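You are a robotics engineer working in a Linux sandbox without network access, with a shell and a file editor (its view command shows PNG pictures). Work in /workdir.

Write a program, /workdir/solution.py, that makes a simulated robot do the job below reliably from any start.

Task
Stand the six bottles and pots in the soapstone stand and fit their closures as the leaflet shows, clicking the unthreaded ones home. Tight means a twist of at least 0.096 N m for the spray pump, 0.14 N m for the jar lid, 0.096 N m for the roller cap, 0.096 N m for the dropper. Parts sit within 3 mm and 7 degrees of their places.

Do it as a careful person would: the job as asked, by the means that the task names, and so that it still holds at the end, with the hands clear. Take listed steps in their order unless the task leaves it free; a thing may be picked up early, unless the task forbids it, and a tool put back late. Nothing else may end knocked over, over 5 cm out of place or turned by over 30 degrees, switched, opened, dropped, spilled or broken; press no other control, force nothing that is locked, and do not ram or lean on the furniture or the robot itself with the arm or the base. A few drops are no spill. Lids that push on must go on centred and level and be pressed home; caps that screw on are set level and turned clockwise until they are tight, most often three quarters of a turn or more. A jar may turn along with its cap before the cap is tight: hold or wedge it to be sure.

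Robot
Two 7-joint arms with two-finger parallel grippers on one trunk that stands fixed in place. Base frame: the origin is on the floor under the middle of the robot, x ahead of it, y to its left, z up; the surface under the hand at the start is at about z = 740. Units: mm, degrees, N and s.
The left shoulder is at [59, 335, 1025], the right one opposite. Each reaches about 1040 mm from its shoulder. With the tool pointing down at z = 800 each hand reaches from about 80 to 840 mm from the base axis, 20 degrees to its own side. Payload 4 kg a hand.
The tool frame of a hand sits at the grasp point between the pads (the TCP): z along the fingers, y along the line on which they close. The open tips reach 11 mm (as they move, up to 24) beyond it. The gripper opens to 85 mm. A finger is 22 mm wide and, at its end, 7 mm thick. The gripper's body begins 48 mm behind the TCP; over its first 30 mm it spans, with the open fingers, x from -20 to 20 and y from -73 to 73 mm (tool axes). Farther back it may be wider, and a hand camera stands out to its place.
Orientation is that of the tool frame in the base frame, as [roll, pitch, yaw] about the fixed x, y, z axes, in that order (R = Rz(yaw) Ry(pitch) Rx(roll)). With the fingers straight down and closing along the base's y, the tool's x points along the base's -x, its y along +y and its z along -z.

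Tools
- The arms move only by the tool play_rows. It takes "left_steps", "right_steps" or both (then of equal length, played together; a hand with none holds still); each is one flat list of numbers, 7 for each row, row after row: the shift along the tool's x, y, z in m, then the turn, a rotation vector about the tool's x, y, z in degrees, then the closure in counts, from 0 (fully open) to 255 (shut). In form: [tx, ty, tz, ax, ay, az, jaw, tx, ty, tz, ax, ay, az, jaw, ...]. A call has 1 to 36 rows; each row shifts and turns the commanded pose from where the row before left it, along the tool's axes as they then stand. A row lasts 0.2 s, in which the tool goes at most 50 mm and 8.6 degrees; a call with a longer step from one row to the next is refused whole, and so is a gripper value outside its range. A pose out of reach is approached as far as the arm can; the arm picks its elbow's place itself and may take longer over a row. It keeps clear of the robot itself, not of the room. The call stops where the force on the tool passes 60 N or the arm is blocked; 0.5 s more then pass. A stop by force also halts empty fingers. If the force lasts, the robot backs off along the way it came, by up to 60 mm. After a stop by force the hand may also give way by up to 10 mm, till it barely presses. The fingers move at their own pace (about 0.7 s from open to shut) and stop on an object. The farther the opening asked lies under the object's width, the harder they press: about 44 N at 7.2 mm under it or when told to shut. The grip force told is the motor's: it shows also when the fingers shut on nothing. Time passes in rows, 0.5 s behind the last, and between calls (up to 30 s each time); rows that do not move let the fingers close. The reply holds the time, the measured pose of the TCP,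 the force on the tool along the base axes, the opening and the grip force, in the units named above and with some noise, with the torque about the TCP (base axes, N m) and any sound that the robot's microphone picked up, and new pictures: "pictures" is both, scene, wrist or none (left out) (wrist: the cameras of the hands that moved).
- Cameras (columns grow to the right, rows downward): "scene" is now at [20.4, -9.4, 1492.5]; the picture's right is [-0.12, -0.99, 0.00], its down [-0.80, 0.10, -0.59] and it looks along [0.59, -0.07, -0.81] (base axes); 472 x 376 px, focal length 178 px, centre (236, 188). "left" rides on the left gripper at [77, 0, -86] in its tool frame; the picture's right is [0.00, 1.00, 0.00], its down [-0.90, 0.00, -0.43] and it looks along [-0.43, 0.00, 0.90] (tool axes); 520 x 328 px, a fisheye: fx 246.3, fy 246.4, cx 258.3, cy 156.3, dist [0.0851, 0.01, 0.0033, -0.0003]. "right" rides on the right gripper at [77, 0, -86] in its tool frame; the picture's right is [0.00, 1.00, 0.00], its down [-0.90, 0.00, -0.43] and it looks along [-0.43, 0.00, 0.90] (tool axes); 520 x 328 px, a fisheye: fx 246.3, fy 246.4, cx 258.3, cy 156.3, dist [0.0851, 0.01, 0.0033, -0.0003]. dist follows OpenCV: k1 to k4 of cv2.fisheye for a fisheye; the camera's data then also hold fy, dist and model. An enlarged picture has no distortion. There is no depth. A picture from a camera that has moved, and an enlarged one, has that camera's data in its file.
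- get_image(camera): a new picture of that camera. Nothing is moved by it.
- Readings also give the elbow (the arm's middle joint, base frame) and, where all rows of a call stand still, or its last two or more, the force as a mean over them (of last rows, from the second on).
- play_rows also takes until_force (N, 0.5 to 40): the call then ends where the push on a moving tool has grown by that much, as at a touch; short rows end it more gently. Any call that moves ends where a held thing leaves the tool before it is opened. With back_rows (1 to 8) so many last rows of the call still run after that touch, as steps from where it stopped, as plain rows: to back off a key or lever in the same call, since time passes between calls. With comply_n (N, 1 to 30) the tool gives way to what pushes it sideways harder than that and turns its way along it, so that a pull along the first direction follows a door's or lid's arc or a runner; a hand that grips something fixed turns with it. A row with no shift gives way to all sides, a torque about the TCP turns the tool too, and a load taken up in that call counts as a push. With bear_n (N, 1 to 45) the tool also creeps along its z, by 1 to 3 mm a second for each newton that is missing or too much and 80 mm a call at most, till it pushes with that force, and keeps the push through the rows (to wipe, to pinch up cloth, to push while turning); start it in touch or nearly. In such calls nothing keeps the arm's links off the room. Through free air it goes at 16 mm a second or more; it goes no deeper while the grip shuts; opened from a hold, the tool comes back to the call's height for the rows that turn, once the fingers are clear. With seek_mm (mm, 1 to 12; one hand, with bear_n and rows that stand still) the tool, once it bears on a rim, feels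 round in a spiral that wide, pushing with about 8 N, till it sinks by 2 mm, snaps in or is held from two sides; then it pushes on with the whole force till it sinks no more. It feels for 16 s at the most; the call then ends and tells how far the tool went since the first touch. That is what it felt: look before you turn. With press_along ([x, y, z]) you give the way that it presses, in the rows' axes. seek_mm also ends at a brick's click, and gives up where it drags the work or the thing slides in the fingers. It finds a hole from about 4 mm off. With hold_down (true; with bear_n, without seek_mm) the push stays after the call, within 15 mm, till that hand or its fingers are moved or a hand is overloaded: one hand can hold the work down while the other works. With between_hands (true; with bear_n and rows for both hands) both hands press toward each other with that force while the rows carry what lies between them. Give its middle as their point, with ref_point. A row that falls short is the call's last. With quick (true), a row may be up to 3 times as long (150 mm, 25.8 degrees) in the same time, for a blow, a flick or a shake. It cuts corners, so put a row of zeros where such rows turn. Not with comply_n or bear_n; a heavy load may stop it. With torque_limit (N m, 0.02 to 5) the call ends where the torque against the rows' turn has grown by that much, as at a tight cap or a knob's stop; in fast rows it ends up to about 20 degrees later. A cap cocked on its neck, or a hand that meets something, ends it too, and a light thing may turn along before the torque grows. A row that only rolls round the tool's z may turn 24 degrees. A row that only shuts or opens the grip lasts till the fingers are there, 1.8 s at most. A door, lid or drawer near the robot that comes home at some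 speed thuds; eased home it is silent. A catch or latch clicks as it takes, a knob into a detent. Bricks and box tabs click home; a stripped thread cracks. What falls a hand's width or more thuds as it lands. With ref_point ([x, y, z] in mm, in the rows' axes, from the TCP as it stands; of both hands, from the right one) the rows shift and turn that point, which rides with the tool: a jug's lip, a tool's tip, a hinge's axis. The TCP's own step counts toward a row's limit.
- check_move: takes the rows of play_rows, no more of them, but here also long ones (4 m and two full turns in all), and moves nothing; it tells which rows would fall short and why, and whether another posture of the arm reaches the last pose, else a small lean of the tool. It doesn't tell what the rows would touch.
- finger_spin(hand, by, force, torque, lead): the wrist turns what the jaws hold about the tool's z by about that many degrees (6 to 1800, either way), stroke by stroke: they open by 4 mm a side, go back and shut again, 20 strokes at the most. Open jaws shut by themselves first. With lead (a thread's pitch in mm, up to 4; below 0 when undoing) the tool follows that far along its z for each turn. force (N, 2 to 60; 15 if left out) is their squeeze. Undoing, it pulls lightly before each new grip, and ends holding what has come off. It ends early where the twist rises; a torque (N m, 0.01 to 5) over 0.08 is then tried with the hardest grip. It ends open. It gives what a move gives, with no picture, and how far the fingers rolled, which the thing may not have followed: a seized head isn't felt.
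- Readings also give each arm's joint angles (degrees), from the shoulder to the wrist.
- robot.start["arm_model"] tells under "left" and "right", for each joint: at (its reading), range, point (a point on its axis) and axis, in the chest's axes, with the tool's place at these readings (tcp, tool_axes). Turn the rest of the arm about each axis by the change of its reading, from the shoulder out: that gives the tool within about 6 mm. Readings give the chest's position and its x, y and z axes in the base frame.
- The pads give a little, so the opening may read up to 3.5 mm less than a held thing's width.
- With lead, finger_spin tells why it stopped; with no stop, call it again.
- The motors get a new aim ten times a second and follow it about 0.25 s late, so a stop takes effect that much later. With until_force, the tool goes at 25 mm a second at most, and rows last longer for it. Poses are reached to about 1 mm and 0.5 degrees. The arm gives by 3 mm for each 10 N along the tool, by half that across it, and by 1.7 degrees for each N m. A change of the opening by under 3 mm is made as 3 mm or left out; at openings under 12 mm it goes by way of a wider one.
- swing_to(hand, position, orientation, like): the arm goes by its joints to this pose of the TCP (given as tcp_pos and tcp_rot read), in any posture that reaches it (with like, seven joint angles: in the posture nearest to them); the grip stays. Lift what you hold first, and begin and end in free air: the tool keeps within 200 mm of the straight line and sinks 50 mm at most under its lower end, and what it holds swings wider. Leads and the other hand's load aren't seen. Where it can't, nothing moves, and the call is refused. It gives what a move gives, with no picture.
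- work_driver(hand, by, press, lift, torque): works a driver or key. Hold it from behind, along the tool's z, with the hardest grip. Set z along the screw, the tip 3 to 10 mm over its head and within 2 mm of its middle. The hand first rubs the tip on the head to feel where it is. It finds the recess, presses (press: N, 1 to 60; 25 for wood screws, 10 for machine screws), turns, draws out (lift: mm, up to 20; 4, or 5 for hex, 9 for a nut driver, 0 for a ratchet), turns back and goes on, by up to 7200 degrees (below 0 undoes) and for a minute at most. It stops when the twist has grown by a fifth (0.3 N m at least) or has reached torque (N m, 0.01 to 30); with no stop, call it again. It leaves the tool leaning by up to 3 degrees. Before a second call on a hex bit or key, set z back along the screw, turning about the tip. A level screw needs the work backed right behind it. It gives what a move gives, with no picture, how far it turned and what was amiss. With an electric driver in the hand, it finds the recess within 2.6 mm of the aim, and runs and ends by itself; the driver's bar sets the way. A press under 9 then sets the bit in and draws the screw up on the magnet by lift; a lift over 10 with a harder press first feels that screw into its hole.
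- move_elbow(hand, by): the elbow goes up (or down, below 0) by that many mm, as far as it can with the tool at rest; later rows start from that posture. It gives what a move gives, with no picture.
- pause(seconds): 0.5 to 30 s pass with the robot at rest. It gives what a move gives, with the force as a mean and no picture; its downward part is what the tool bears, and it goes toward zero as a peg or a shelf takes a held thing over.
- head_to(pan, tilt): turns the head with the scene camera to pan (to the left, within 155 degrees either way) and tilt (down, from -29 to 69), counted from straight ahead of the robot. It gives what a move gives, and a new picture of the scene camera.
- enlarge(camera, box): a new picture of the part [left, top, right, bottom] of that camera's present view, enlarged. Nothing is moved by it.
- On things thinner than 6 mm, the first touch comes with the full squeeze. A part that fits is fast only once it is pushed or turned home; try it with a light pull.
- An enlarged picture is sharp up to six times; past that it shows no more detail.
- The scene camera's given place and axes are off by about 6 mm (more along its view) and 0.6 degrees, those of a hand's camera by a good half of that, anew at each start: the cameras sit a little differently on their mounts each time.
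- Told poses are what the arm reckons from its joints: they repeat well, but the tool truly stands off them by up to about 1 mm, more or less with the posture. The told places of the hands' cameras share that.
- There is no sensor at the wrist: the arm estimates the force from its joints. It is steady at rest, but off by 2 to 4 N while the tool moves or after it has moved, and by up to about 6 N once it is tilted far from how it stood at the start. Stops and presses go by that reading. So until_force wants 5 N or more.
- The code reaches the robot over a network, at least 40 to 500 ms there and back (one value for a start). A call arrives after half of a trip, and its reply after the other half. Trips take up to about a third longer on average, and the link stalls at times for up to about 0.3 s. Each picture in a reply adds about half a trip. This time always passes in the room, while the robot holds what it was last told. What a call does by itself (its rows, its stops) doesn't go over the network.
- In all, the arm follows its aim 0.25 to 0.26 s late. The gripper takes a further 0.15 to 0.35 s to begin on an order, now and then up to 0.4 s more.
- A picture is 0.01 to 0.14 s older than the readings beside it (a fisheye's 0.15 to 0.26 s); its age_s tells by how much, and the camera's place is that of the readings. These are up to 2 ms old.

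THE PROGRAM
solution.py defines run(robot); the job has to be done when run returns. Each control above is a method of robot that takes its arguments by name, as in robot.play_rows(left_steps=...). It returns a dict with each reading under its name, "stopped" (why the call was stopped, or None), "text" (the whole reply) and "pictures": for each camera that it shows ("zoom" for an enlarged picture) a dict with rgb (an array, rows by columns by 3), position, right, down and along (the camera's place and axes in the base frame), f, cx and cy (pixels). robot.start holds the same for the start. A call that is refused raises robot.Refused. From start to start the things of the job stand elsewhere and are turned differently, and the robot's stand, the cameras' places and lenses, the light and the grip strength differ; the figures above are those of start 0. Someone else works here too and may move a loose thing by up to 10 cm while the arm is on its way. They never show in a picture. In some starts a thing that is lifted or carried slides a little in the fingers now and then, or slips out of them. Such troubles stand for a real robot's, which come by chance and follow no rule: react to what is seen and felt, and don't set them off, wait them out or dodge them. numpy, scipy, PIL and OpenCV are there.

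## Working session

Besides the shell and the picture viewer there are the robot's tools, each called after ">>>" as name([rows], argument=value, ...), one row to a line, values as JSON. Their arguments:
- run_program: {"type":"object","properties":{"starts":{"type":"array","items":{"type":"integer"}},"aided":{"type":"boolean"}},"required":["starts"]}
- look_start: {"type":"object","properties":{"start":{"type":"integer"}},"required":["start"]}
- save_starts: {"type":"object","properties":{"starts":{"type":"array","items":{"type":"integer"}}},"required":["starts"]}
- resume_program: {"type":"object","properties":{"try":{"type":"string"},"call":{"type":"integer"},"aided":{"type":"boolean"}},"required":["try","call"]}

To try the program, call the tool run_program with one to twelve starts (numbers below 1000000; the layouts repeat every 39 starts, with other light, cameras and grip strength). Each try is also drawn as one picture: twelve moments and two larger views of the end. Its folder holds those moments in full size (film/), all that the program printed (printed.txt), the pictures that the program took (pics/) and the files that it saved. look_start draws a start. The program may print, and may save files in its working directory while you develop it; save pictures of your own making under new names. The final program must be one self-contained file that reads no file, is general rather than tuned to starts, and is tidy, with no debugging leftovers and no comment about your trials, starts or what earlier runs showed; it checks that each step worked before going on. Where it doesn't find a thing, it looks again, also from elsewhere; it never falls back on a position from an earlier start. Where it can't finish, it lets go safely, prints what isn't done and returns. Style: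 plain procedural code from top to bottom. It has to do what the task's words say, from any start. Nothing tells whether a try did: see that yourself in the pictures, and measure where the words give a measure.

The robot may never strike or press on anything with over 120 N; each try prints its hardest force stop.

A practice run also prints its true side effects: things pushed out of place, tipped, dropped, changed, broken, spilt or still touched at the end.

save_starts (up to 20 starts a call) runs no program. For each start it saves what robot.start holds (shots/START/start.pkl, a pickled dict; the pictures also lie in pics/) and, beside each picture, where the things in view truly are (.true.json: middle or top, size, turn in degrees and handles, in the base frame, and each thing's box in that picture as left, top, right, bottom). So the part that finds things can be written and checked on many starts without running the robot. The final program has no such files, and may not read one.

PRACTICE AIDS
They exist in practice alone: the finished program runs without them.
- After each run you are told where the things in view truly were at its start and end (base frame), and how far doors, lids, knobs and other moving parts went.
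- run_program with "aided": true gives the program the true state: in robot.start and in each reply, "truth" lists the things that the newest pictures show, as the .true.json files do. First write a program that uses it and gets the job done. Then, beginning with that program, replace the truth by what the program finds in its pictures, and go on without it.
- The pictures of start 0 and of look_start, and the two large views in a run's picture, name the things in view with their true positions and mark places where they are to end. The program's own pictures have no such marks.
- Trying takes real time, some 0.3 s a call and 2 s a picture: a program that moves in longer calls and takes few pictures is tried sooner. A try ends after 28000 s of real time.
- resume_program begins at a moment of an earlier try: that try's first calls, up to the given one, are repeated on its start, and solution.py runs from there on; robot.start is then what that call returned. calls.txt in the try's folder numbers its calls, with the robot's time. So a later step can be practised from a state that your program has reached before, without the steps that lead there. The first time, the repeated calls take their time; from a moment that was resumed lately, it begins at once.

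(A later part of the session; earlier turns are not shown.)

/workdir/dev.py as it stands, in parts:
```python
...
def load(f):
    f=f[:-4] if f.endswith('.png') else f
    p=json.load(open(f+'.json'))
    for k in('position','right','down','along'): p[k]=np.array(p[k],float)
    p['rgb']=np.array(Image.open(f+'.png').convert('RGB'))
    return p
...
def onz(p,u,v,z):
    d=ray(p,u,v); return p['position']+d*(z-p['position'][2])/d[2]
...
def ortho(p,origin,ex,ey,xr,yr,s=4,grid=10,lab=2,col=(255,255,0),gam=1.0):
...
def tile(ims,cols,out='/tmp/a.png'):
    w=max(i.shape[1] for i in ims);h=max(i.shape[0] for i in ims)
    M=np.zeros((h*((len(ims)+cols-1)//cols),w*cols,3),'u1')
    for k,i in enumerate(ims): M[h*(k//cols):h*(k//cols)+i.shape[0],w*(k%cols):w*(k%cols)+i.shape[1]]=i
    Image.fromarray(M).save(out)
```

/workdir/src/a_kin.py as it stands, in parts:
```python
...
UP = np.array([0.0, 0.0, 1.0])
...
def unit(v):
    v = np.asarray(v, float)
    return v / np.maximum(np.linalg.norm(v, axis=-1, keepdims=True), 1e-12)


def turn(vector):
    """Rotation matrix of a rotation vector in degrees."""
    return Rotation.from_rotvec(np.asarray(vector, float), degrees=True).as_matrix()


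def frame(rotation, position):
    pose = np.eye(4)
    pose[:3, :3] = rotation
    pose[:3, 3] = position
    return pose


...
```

>>> run_program(starts=[14,4,22], aided=true)

```text
start 14: the program ran to its end; ended at 392 s after 182 calls; force stops 0; side effects: none; picture: runs/007_start14/film.png
truly, at the start (base frame, mm): soapstone stand middle [593.0, -129.0, 751.0], turned -91.0 degrees; rose water bottle middle [729.0, 262.0, 793.0], turned -46.0 degrees; roller bottle middle [490.0, 318.0, 786.0], turned -35.0 degrees; almond oil bottle middle [555.0, -476.0, 784.0], turned 179.0 degrees; cream jar middle [586.0, 294.0, 767.0], turned -125.0 degrees; kohl pot middle [616.0, -343.0, 770.0], turned -45.0 degrees; powder shaker middle [436.0, -413.0, 771.0], turned -91.0 degrees; inner disc middle [605.0, 192.0, 757.0], turned -117.0 degrees; spray pump middle [717.0, 205.0, 800.0], turned -90.0 degrees; spray nozzle middle [679.0, 166.0, 757.0], turned -54.0 degrees; spray cap middle [698.0, 26.0, 753.0], turned -2.0 degrees; jar lid middle [736.0, -136.0, 752.0], turned 175.0 degrees; roller ball insert middle [440.0, 226.0, 748.0], turned -35.0 degrees; roller cap middle [441.0, 99.0, 752.0], turned 103.0 degrees; dropper middle [695.0, -539.0, 763.0], turned 163.0 degrees; sifter middle [491.0, -417.0, 757.0], turned 5.0 degrees
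truly, at the end (base frame, mm): soapstone stand middle [593.0, -129.0, 751.0], turned -91.0 degrees; rose water bottle middle [729.0, 262.0, 793.0], turned -46.0 degrees; roller bottle middle [490.0, 318.0, 786.0], turned -35.0 degrees; almond oil bottle middle [568.0, -594.0, 759.0], turned -104.0 degrees; cream jar middle [586.0, 294.0, 767.0], turned -125.0 degrees; kohl pot middle [560.0, -346.0, 770.0], turned -46.0 degrees; powder shaker middle [376.0, -444.0, 771.0], turned -76.0 degrees; inner disc middle [605.0, 192.0, 757.0], turned -117.0 degrees; spray pump middle [717.0, 205.0, 800.0], turned -90.0 degrees; spray nozzle middle [679.0, 166.0, 757.0], turned -54.0 degrees; spray cap middle [698.0, 26.0, 753.0], turned -2.0 degrees; jar lid middle [736.0, -136.0, 752.0], turned 175.0 degrees; roller ball insert middle [440.0, 226.0, 748.0], turned -35.0 degrees; roller cap middle [441.0, 99.0, 752.0], turned 103.0 degrees; dropper middle [638.0, -545.0, 763.0], turned 3.0 degrees; sifter middle [435.0, -418.0, 757.0], turned 3.0 degrees
7  ]]
unreachable [ 575.92090607 -559.9968571   839.38746302] [[ -50.86502527   56.10754909    0.          121.56679213 -118.4006056
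    68.88299757  177.83552968]]
unreachable [ 371.92090607 -437.9968571   833.38746302] [[ -81.20838028   74.67003064    0.          156.67986944 -105.18811538
    76.77268777 -126.6591851 ]]
unreachable [ 529.03638044 -421.32914981  875.93275639] [[ -34.1107389    40.6559878     0.          144.33735464 -137.74198179
    63.64599018 -176.11782855]]
unreachable [ 359.03638044 -371.32914981  875.93275639] [[ -69.15590995   78.3785494     0.          177.13629837 -123.53069937
    91.07145505 -108.10165551]]
unreachable [ 657.801 -129.     974.99 ] [[ 3.74300985e+01  2.49557580e+01  0.00000000e+00  1.33501238e+02
  -5.82971560e-03 -3.35219791e+01 -3.74135439e+01]]
unreachable [ 598.80591433 -118.94386139  984.36868599] [[ 31.02741996  69.25414951   0.           3.         -20.98837502
  107.24945331  82.42220716]]
unreachable [ 606.50242501 -105.61311386  983.02197112] [[  42.98112734  114.22876326    0.           71.75493542 -179.2846495
   140.46856614   74.1164677 ]]
unreachable [ 579.49757499 -105.61311386  983.02197112] [[  38.8552328    54.43112135    0.          152.32477043    1.27784539
  -100.59439173 -162.05335407]]
unreachable [608.08391911 262.         869.38746302] [[ 14.55633486  52.17918487   0.         139.95606253 -13.79367663
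  -81.77759695  -3.06159606]]
unreachable [369.08391911 318.         862.38746302] [[  55.7487869    65.02406893    0.         -177.33065065  150.80169968
   117.94118974  141.36449485]]
unreachable [465.08391911 294.         843.38746302] [[  16.91037674   87.56760223    0.          165.21213451  -24.71276193
  -139.26057421  -25.14915485]]
unreachable [484.08391911 192.         833.38746302] [[ 45.74488396  67.76684348   0.         151.10084521 137.14991766
   98.36128572 152.98723984]]
unreachable [596.08391911 205.         876.38746302] [[ 26.75709701  50.39627355   0.         138.52856904 -25.61167858
  -78.02312186  -4.09883397]]
unreachable [577.08391911  26.         829.38746302] [[  53.21267651   57.82251435    0.          117.93453414  125.47132373
    67.49968966 -176.32936133]]
unreachable [ 662.85182893 -223.17459566  838.6353165 ] [[ 61.48446521  49.24361124   0.         112.52699286 119.54803517
   27.60505238 115.39859935]]
unreachable [319.08391911 226.         824.38746302] [[106.38024395  95.69564489   0.         164.61112745 107.97579279
   71.42758419  93.81940688]]

start 4: the program ran to its end; ended at 370 s after 183 calls; force stops 2, the hardest at 79 N; side effects: none; picture: runs/007_start4/film.png
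truly, at the start (base frame, mm): soapstone stand middle [580.0, -101.0, 751.0], turned -89.0 degrees; rose water bottle middle [816.0, 201.0, 758.0], turned 84.0 degrees; roller bottle middle [432.0, 318.0, 776.0], turned -19.0 degrees; almond oil bottle middle [599.0, -604.0, 756.0], turned -100.0 degrees; cream jar middle [603.0, 194.0, 767.0], turned 138.0 degrees; kohl pot middle [761.0, -408.0, 770.0], turned -91.0 degrees; powder shaker middle [438.0, -417.0, 771.0], turned 32.0 degrees; inner disc middle [685.0, 202.0, 757.0], turned -10.0 degrees; spray pump middle [765.0, 268.0, 762.0], turned -57.0 degrees; spray nozzle middle [591.0, 361.0, 747.0], turned -64.0 degrees; spray cap middle [707.0, -8.0, 753.0], turned 39.0 degrees; jar lid middle [650.0, 104.0, 762.0], turned -176.0 degrees; roller ball insert middle [435.0, 262.0, 748.0], turned -64.0 degrees; roller cap middle [420.0, 193.0, 752.0], turned 176.0 degrees; dropper middle [683.0, -468.0, 763.0], turned -63.0 degrees; sifter middle [539.0, -417.0, 757.0], turned -94.0 degrees
truly, at the end (base frame, mm): soapstone stand middle [581.0, -134.0, 751.0], turned -93.0 degrees; rose water bottle middle [831.0, 197.0, 758.0], turned 88.0 degrees; roller bottle middle [432.0, 318.0, 776.0], turned -19.0 degrees; almond oil bottle middle [599.0, -604.0, 756.0], turned -100.0 degrees; cream jar middle [625.0, 164.0, 767.0], turned 138.0 degrees; kohl pot middle [761.0, -408.0, 770.0], turned -91.0 degrees; powder shaker middle [438.0, -417.0, 771.0], turned 32.0 degrees; inner disc middle [707.0, 171.0, 757.0], turned -10.0 degrees; spray pump middle [836.0, 314.0, 753.0], turned 51.0 degrees; spray nozzle middle [591.0, 361.0, 747.0], turned -64.0 degrees; spray cap middle [707.0, -8.0, 753.0],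 turned 39.0 degrees; jar lid middle [671.0, 74.0, 762.0], turned -177.0 degrees; roller ball insert middle [435.0, 262.0, 748.0], turned -64.0 degrees; roller cap middle [420.0, 193.0, 752.0], turned 176.0 degrees; dropper middle [683.0, -468.0, 763.0], turned -63.0 degrees; sifter middle [515.0, -421.0, 757.0], turned -53.0 degrees
76.80625851]]
unreachable [ 529.03638044 -421.32914981  875.93275639] [[ -34.08968249   40.63867687    0.          144.31302652 -137.72463349
    63.61653285 -176.15982919]]
unreachable [ 359.03638044 -371.32914981  875.93275639] [[ -69.06644927   78.35692728    0.          177.16645353 -123.07669376
    91.29555238 -108.20630074]]
unreachable [ 644.801 -101.     974.99 ] [[ 3.62763943e+01  3.89023240e+01  0.00000000e+00  1.44470831e+02
   3.14627393e-03 -6.43107169e+01 -3.62742123e+01]]
unreachable [566.49757499 -77.61311386 983.02197112] [[ 41.58376139  99.25684768   0.           3.         160.50540492
  171.79727005  -0.93529043]]
unreachable [695.08391911 201.         834.38746302] [[ 20.32789866  56.93288265   0.         120.33366478 -20.69737023
  -67.44014771   1.02660491]]
unreachable [311.08391911 318.         852.38746302] [[ 161.5564261   166.17291056    0.         -173.64031182  166.06922507
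   100.82963002    1.75227791]]
unreachable [358.85182893 230.82540434 862.6353165 ] [[  69.10014018   47.88357526    0.          127.76492099   59.23136436
    67.17020746 -175.87322459]]
unreachable [482.08391911 194.         843.38746302] [[ 45.74131186  66.07021057   0.         152.35211348 137.18850581
   98.02125444 153.28974624]]
unreachable [564.08391911 202.         833.38746302] [[ 30.65882143  60.69876513   0.         141.39788297 -28.63073411
  -89.26507239 -11.06136122]]
unreachable [644.08391911 268.         838.38746302] [[ 11.67543182  56.94827008   0.         132.7389163  -11.14803411
  -79.49663433  -1.98626826]]
unreachable [470.08391911 361.         823.38746302] [[ -15.1809336    89.09728915    0.          161.94473697   21.69562322
  -138.2966735    21.83770502]]
unreachable [633.85182893 -95.17459566 839.6353165 ] [[ 58.42751835 105.91254724   0.           3.          68.92242975
  112.09257956 -82.37670899]]
stopped stopped in row 6 (left hand): the force on the tool passed its limit at 79 N (the readings are from after the stop); the commanded pose is now the measured one
stopped stopped in row 4 (left hand): the force on the tool passed its limit at 60 N (the readings are from after the stop); the commanded pose is now the measured one
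unreachable [314.08391911 262.         824.38746302] [[117.67671356 115.79931557   0.         170.52595189 118.45541558
   71.16692065  63.88745114]]
unreachable [299.08391911 193.         828.38746302] [[110.26977001  79.8442938    0.         158.51099849  97.78053219
   62.82935382 116.15353784]]

start 22: the program ran to its end; ended at 326 s after 181 calls; force stops 3, the hardest at 79 N; side effects: none; picture: runs/007_start22/film.png
truly, at the start (base frame, mm): soapstone stand middle [514.0, -68.0, 751.0], turned 6.0 degrees; rose water bottle middle [758.0, 238.0, 793.0], turned 88.0 degrees; roller bottle middle [476.0, 113.0, 786.0], turned 101.0 degrees; almond oil bottle middle [769.0, -603.0, 756.0], turned 137.0 degrees; cream jar middle [606.0, 117.0, 767.0], turned -133.0 degrees; kohl pot middle [581.0, -396.0, 770.0], turned -29.0 degrees; powder shaker middle [470.0, -505.0, 781.0], turned 87.0 degrees; inner disc middle [590.0, 192.0, 757.0], turned 165.0 degrees; spray pump middle [650.0, 250.0, 762.0], turned 1.0 degrees; spray nozzle middle [696.0, 308.0, 757.0], turned -56.0 degrees; spray cap middle [686.0, -161.0, 753.0], turned 151.0 degrees; jar lid middle [712.0, -61.0, 752.0], turned 55.0 degrees; roller ball insert middle [450.0, 219.0, 748.0], turned 33.0 degrees; roller cap middle [434.0, 307.0, 755.0], turned -179.0 degrees; dropper middle [731.0, -441.0, 762.0], turned -111.0 degrees; sifter middle [459.0, -448.0, 755.0], turned -177.0 degrees
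truly, at the end (base frame, mm): soapstone stand middle [514.0, -68.0, 751.0], turned 6.0 degrees; rose water bottle middle [758.0, 238.0, 793.0], turned 88.0 degrees; roller bottle middle [485.0, 66.0, 763.0], turned -71.0 degrees; almond oil bottle middle [769.0, -603.0, 756.0], turned 137.0 degrees; cream jar middle [606.0, 117.0, 767.0], turned -133.0 degrees; kohl pot middle [322.0, -401.0, 770.0], turned -29.0 degrees; powder shaker middle [217.0, -525.0, 761.0], turned 109.0 degrees; inner disc middle [590.0, 192.0, 757.0], turned 165.0 degrees; spray pump middle [650.0, 250.0, 762.0], turned 1.0 degrees; spray nozzle middle [696.0, 308.0, 757.0], turned -56.0 degrees; spray cap middle [682.0, -149.0, 753.0], turned 130.0 degrees; jar lid middle [712.0, -61.0, 752.0], turned 55.0 degrees; roller ball insert middle [450.0, 219.0, 748.0], turned 33.0 degrees; roller cap middle [434.0, 307.0, 755.0], turned -179.0 degrees; dropper middle [774.0, -330.0, 753.0], turned 30.0 degrees; sifter middle [220.0, -484.0, 748.0], turned -147.0 degrees
65166079    0.          151.48066823  -94.19192265
    66.99821377 -136.8292008 ]]
unreachable [ 385.85182893 -360.82540434  841.6353165 ] [[ 51.43913574  54.80985366   0.         145.49919245  88.56909809
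   62.69323059 157.48489727]]
unreachable [ 529.03638044 -421.32914981  875.93275639] [[ -34.13289868   40.65868283    0.          144.36881767 -137.73371799
    63.66616756 -176.08966651]]
unreachable [ 359.03638044 -371.32914981  875.93275639] [[ -68.99871563   94.04592582    0.         -176.98012063 -121.28346499
   102.86939768  -89.85516427]]
unreachable [637.08391911 238.         869.38746302] [[ 17.56478122  51.21054764   0.         133.81616426 -17.05928592
  -74.78679767  -1.56965726]]
unreachable [355.08391911 113.         862.38746302] [[ 88.62740178  57.52276798   0.         148.45643082 100.28783615
   72.69513457 152.69509278]]
unreachable [469.08391911 192.         833.38746302] [[ 49.15652307  69.7575958    0.         152.87683644 133.9133206
   99.48461963 148.70682593]]
stopped stopped in row 23 (left hand): the arm was blocked (upper arm on something outside); the commanded pose is now the measured one
unreachable [529.08391911 250.         838.38746302] [[  23.77986459   66.14471818    0.          150.96726828  -22.98162088
  -104.24471817  -14.52795436]]
stopped stopped in row 24 (left hand): the arm was blocked (upper arm on something outside); the commanded pose is now the measured one
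unreachable [575.08391911 308.         833.38746302] [[  5.25632789  63.03957651   0.         145.42673343  -4.959546
  -98.35176379  -2.52239   ]]
unreachable [ 612.85182893 -248.17459566  839.6353165 ] [[ 65.1579779   47.31260007   0.         116.6277261  123.94719605
   24.92101039 105.92181977]]
unreachable [ 638.85182893 -148.17459566  838.6353165 ] [[ 58.87763847 114.85490597   0.         106.13240312 120.11845761
  109.09165734  12.63230735]]
unreachable [329.08391911 219.         824.38746302] [[100.61818815  93.61986759   0.         163.83370633 107.7980008
   75.93670906  98.45815815]]
unreachable [402.51351234 307.         894.51467385] [[  5.8110394    6.5742539    0.         141.80525704  19.9153166
    7.16588603 -25.01687015]]
unreachable [313.08391911 307.         831.38746302] [[ 147.57081742  157.31741114    0.         -178.62359194  150.21595182
    91.08359219   11.26962562]]
unreachable [360.85182893 219.82540434 841.6353165 ] [[  69.46217903   51.55833895    0.          125.28297532   59.33438525
    66.58329596 -177.00300351]]
```

```bash
cd /workdir; ls -ld --time-style=full-iso runs/*/log.pkl; for d in $(ls runs | tail -3); do python3 t3.py $d; done
```

```text
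-rw-r--r-- 1 agent agent 24442021 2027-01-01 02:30:12.050488234 +0000 runs/006_start0/log.pkl
-rw-r--r-- 1 agent agent 52959601 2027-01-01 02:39:05.166507719 +0000 runs/007_start14/log.pkl
-rw-r--r-- 1 agent agent 54593574 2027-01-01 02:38:13.106505817 +0000 runs/007_start22/log.pkl
-rw-r--r-- 1 agent agent 53775095 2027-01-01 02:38:47.770507084 +0000 runs/007_start4/log.pkl
left [-1.52 -0.37  0.7  -0.08 -0.27  0.17  0.49 -0.11  0.72  0.3  -0.   -0.    0.   -0.    0.    0.    0.  ] 0.23916468402572094
   rms [0.13 0.12 0.19 0.13 0.14 0.03]
left [-1.43  0.43 -0.31  0.01 -0.29  0.28  0.18 -0.51  1.21  0.21  0.    0.07 -0.01 -0.07  0.    0.07  0.  ] 0.2308304834395658
   rms [0.08 0.08 0.18 0.13 0.11 0.03]
right [ 1.37 -0.41  2.03  0.04 -0.08 -0.18  1.39 -0.69  0.21  0.66 -0.    0.   -0.    0.   -0.    0.    0.  ] 0.18287386002054096
   rms [0.19 0.18 0.35 0.13 0.16 0.05]
right [ 0.99 -0.42  1.64  0.01 -0.03  0.32  0.74 -0.98 -0.05  0.18 -0.    0.11 -0.03 -0.05 -0.06  0.01  0.01] 0.11348140267249089
   rms [0.09 0.08 0.13 0.08 0.06 0.02]
left [ 0.8   0.34  4.39  0.11  0.13  0.14  0.42 -1.72  0.84 -0.3  -0.   -0.    0.   -0.    0.   -0.    0.  ] 0.14064151262798474
   rms [0.1  0.12 0.14 0.06 0.05 0.02]
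left [ 0.6  -0.03  4.96  0.07  0.16  0.01  1.24 -1.77  0.6  -0.15 -0.   -0.03  0.05 -0.    0.02 -0.04  0.  ] 0.11106259695342813
   rms [0.07 0.1  0.17 0.06 0.08 0.02]
right [ 0.08  0.84  6.14 -0.49 -0.03  1.01  0.92 -0.88 -2.47 -1.11 -0.    0.    0.    0.    0.    0.   -0.  ] 0.27169545738412126
   rms [0.28 0.29 1.44 0.25 1.01 0.07]
right [ 0.26  1.43  3.52 -0.51 -0.04  0.13  0.57 -2.45  0.05 -0.34  0.    0.1   0.1  -0.09  0.04  0.16 -0.  ] 0.08347175035263492
   rms [0.1  0.08 1.56 0.17 1.03 0.04]
left [ 1.96  0.54 -4.13 -0.21 -0.18 -0.05 -0.68 -0.78  0.41  0.14  0.    0.   -0.   -0.    0.   -0.    0.  ] 0.15001137965842185
   rms [0.1  0.07 0.27 0.09 0.09 0.02]
left [ 1.9   0.67 -4.32 -0.19 -0.17  0.01 -0.57 -0.96  0.61  0.08 -0.    0.01 -0.02 -0.02  0.    0.02 -0.  ] 0.1459755829773697
   rms [0.1  0.07 0.25 0.09 0.09 0.03]
right [-1.87 -3.31 -4.74 -0.27 -0.06 -0.42 -0.53 -0.56 -0.    0.47 -0.    0.   -0.    0.   -0.   -0.    0.  ] 0.11096439757525595
   rms [0.07 0.1  0.14 0.1  0.09 0.02]
right [-1.74 -3.37 -4.68 -0.27 -0.09 -0.15 -0.86 -0.94 -0.08  0.23  0.   -0.02 -0.04  0.03 -0.   -0.01  0.01] 0.08134744327290618
   rms [0.06 0.07 0.15 0.08 0.09 0.01]
```

```bash
cd /workdir; cat > t4.py <<'EOF'
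from dev import *
import sys
ims=[]
for d in ['007_start14','007_start4','007_start22']:
    L=pickle.load(open(f'runs/{d}/log.pkl','rb'))
    for i,p in enumerate(L):
        if p['tag'] in sys.argv[3:]:
            im=cv2.resize(p['rgb'],(int(sys.argv[2]),)*2,interpolation=cv2.INTER_AREA);cv2.putText(im,f"{d[9:]}:{i}",(2,14),0,.5,(255,0,0));ims.append(im)
tile(ims,int(sys.argv[1]))
EOF
python3 t4.py 7 280 "rose water bottle" "roller bottle" "almond oil bottle" "cream jar" "kohl pot" "powder shaker"; cp /tmp/a.png /tmp/b.png;  python3 t4.py 7 280 "inner disc" "spray pump" "spray nozzle" "spray cap" "jar lid" "roller ball insert" "roller cap" dropper sifter
```

```text
(no output)
```

View /tmp/b.png

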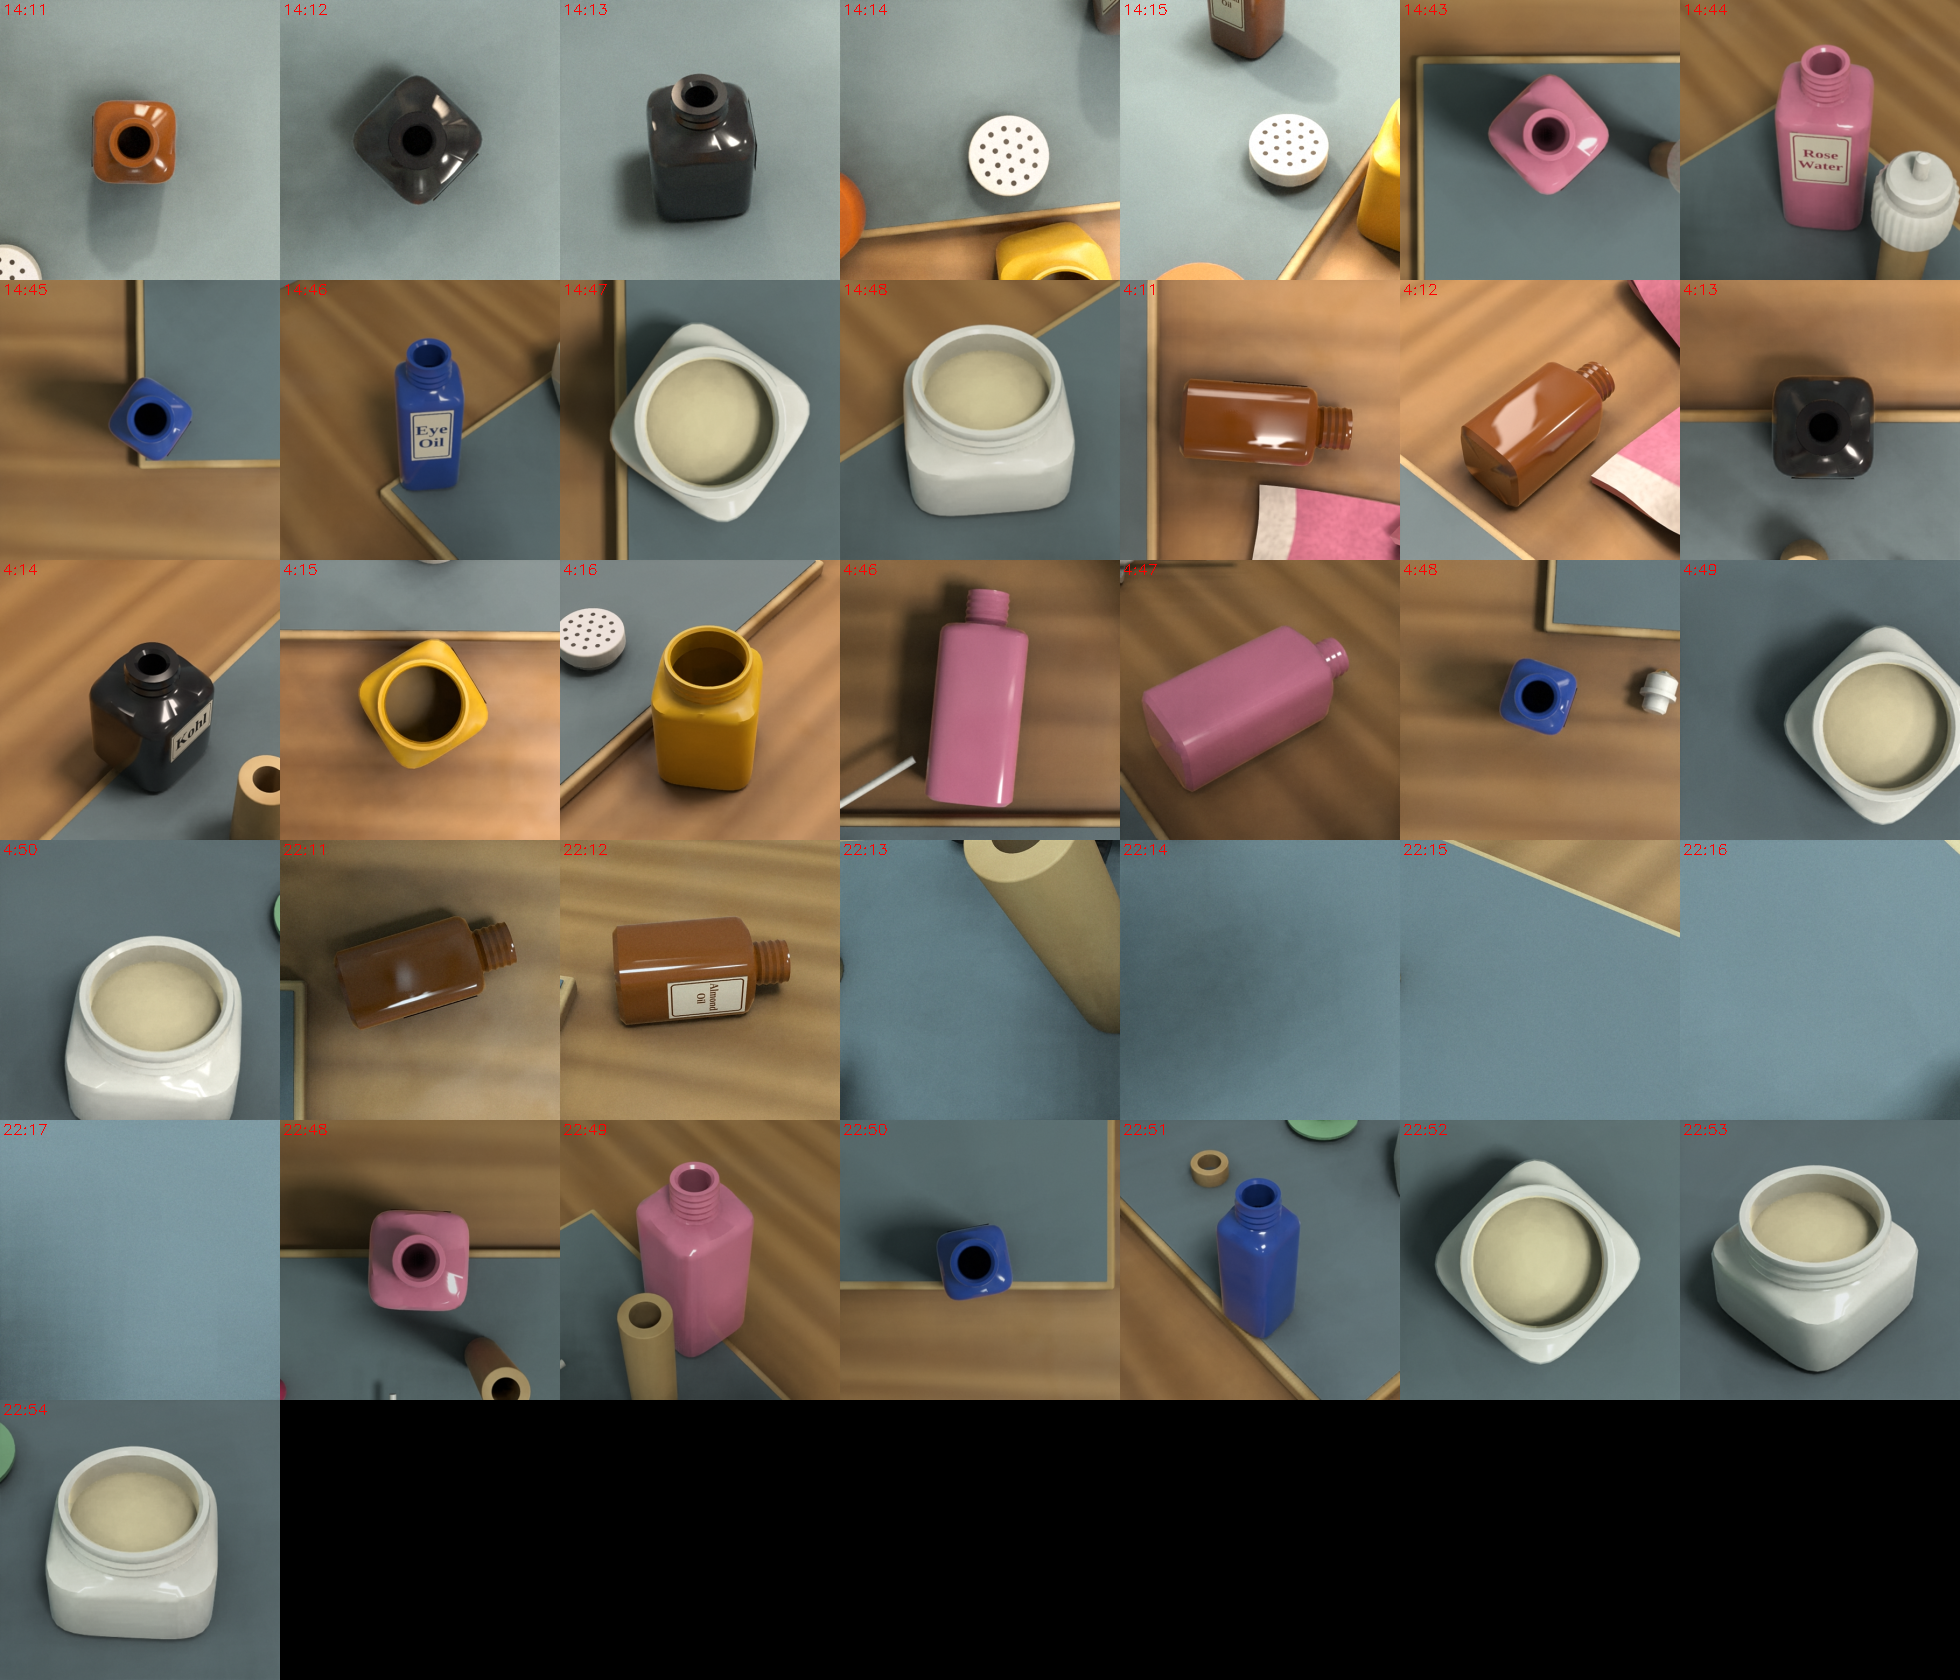

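View /tmp/a.png

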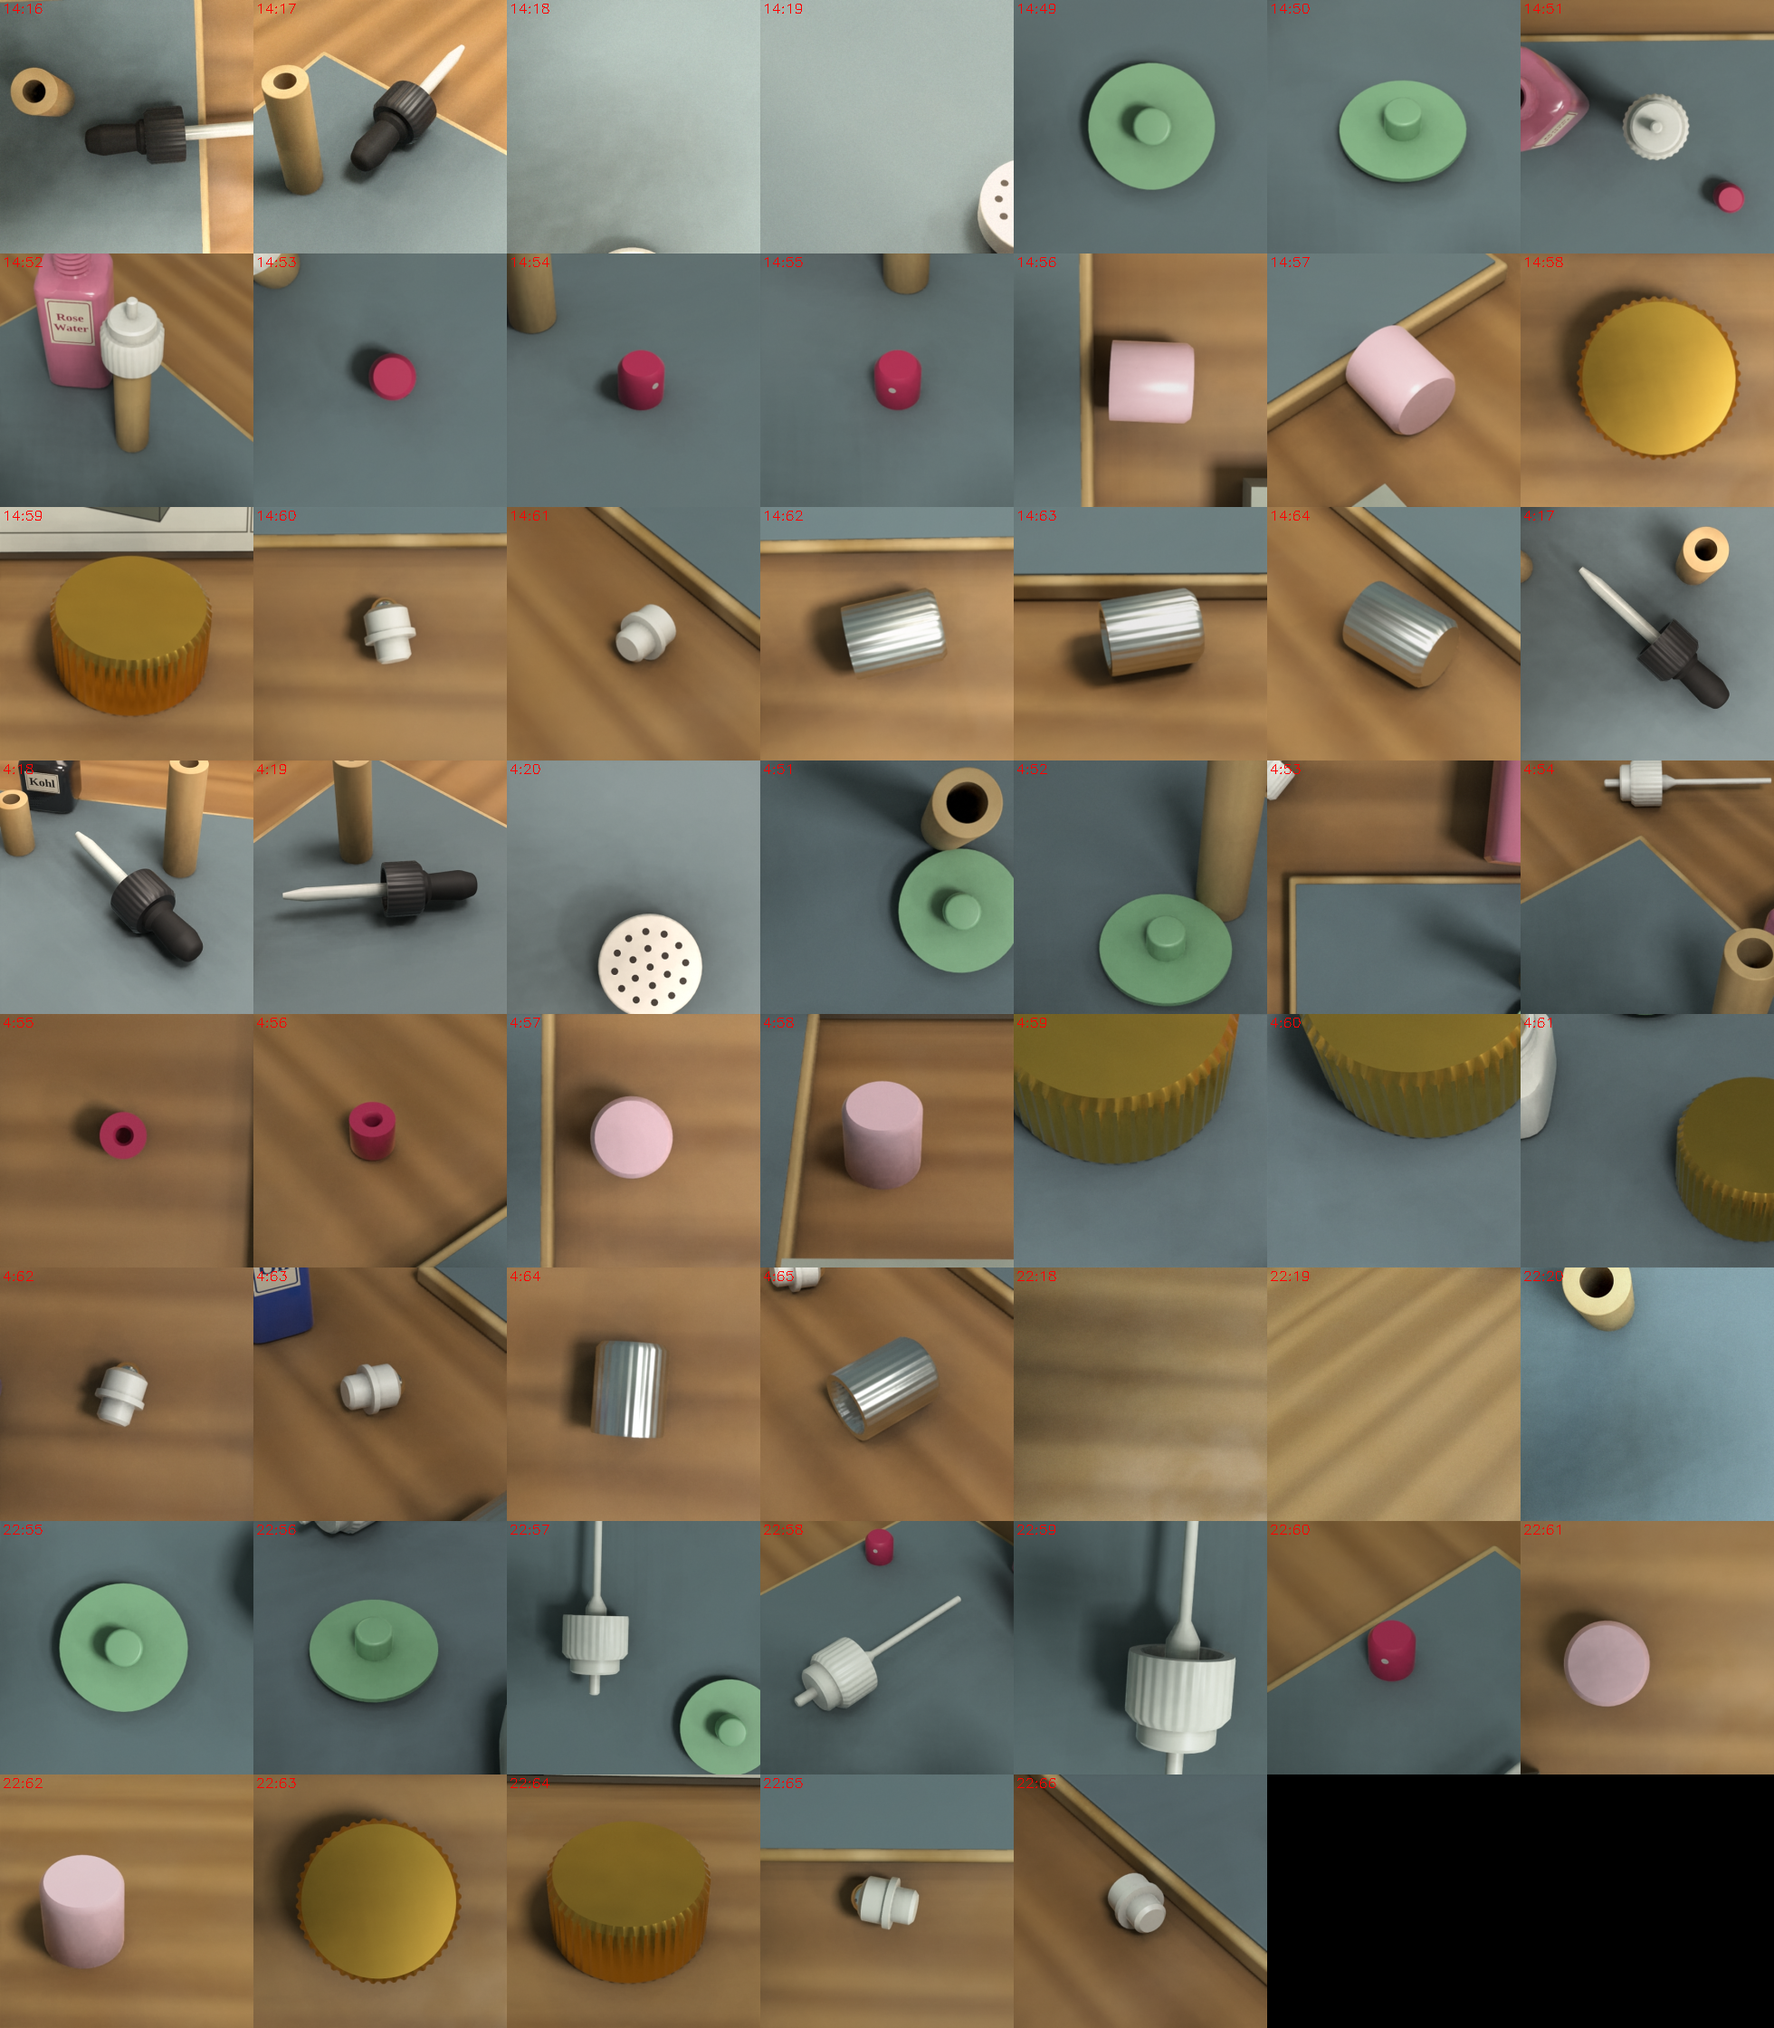

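```bash
cd /workdir; cat > t5.py <<'EOF'
exec(open('src/a_kin.py').read())
from dev import *
CAL={('14','left'):[-1.52,-0.37,0.7,-0.08,-0.27,0.17],('14','right'):[1.37,-0.41,2.03,0.04,-0.08,-0.18],('22','left'):[0.8,0.34,4.39,0.11,0.13,0.14],('22','right'):[0.26,1.43,3.52,-0.51,-0.04,0.13],('4','left'):[1.96,0.54,-4.13,-0.21,-0.18,-0.05],('4','right'):[-1.87,-3.31,-4.74,-0.27,-0.06,-0.42]}
LL={s:pickle.load(open(f'runs/007_start{s}/log.pkl','rb')) for s in('14','4','22')}
def get(s,i):
    p=dict(LL[s][i]);v=np.array(CAL[s,p['hand']])
    C=frame(np.stack([p['right'],p['down'],p['along']],1),p['position'])@frame(turn(v[3:]),v[:3])
    p['right'],p['down'],p['along'],p['position']=C[:3].T
    return p
def lying(s,i,a,b,za,zb,xr,yr,sc,k=280/520):
    """a,b: pixel (in 280 px tiles) of two axis points"""
    p=get(s,i);A=onz(p,a[0]/k,a[1]/k,za);B=onz(p,b[0]/k,b[1]/k,zb);ex=unit(B-A);ey=unit(np.cross(ex,UP))
    return ortho(p,A,ex,ey,xr,yr,s=sc,grid=5,col=(255,0,0),gam=.7)
def standing(s,i,c,xr,yr,sc):
    p=get(s,i);ex=unit(np.cross(np.array(c)-p['position'],UP))
    return ortho(p,c,ex,-UP,xr,yr,s=sc,grid=5,col=(255,0,0),gam=.7)
if __name__=='__main__':
  k=256/520
  ims=[lying('22',57,(90,90),(89,174),763,763,(-30,40),(-16,16),12,k),
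     lying('4',54,(254,21),(84,22),753,753,(-5,100),(-16,16),8,k),
     lying('4',17,(60,62),(203,195),764,761,(-5,100),(-16,16),8,k),
     lying('14',60,(141,156),(133,92),749.5,746,(-5,30),(-12,12),16,k),
     lying('14',56,(96,128),(182,131),753,753,(-5,35),(-16,16),12,k),
     lying('4',64,(120,171),(126,73),752,752,(-5,35),(-16,16),12,k),
     lying('4',46,(130,243),(148,31),758,758,(-5,100),(-22,22),8),
     lying('4',11,(62,139),(233,148),756,756,(-5,80),(-20,20),9)]
  tile(ims,2)
EOF
python3 t5.py
```

```text
(no output)
```

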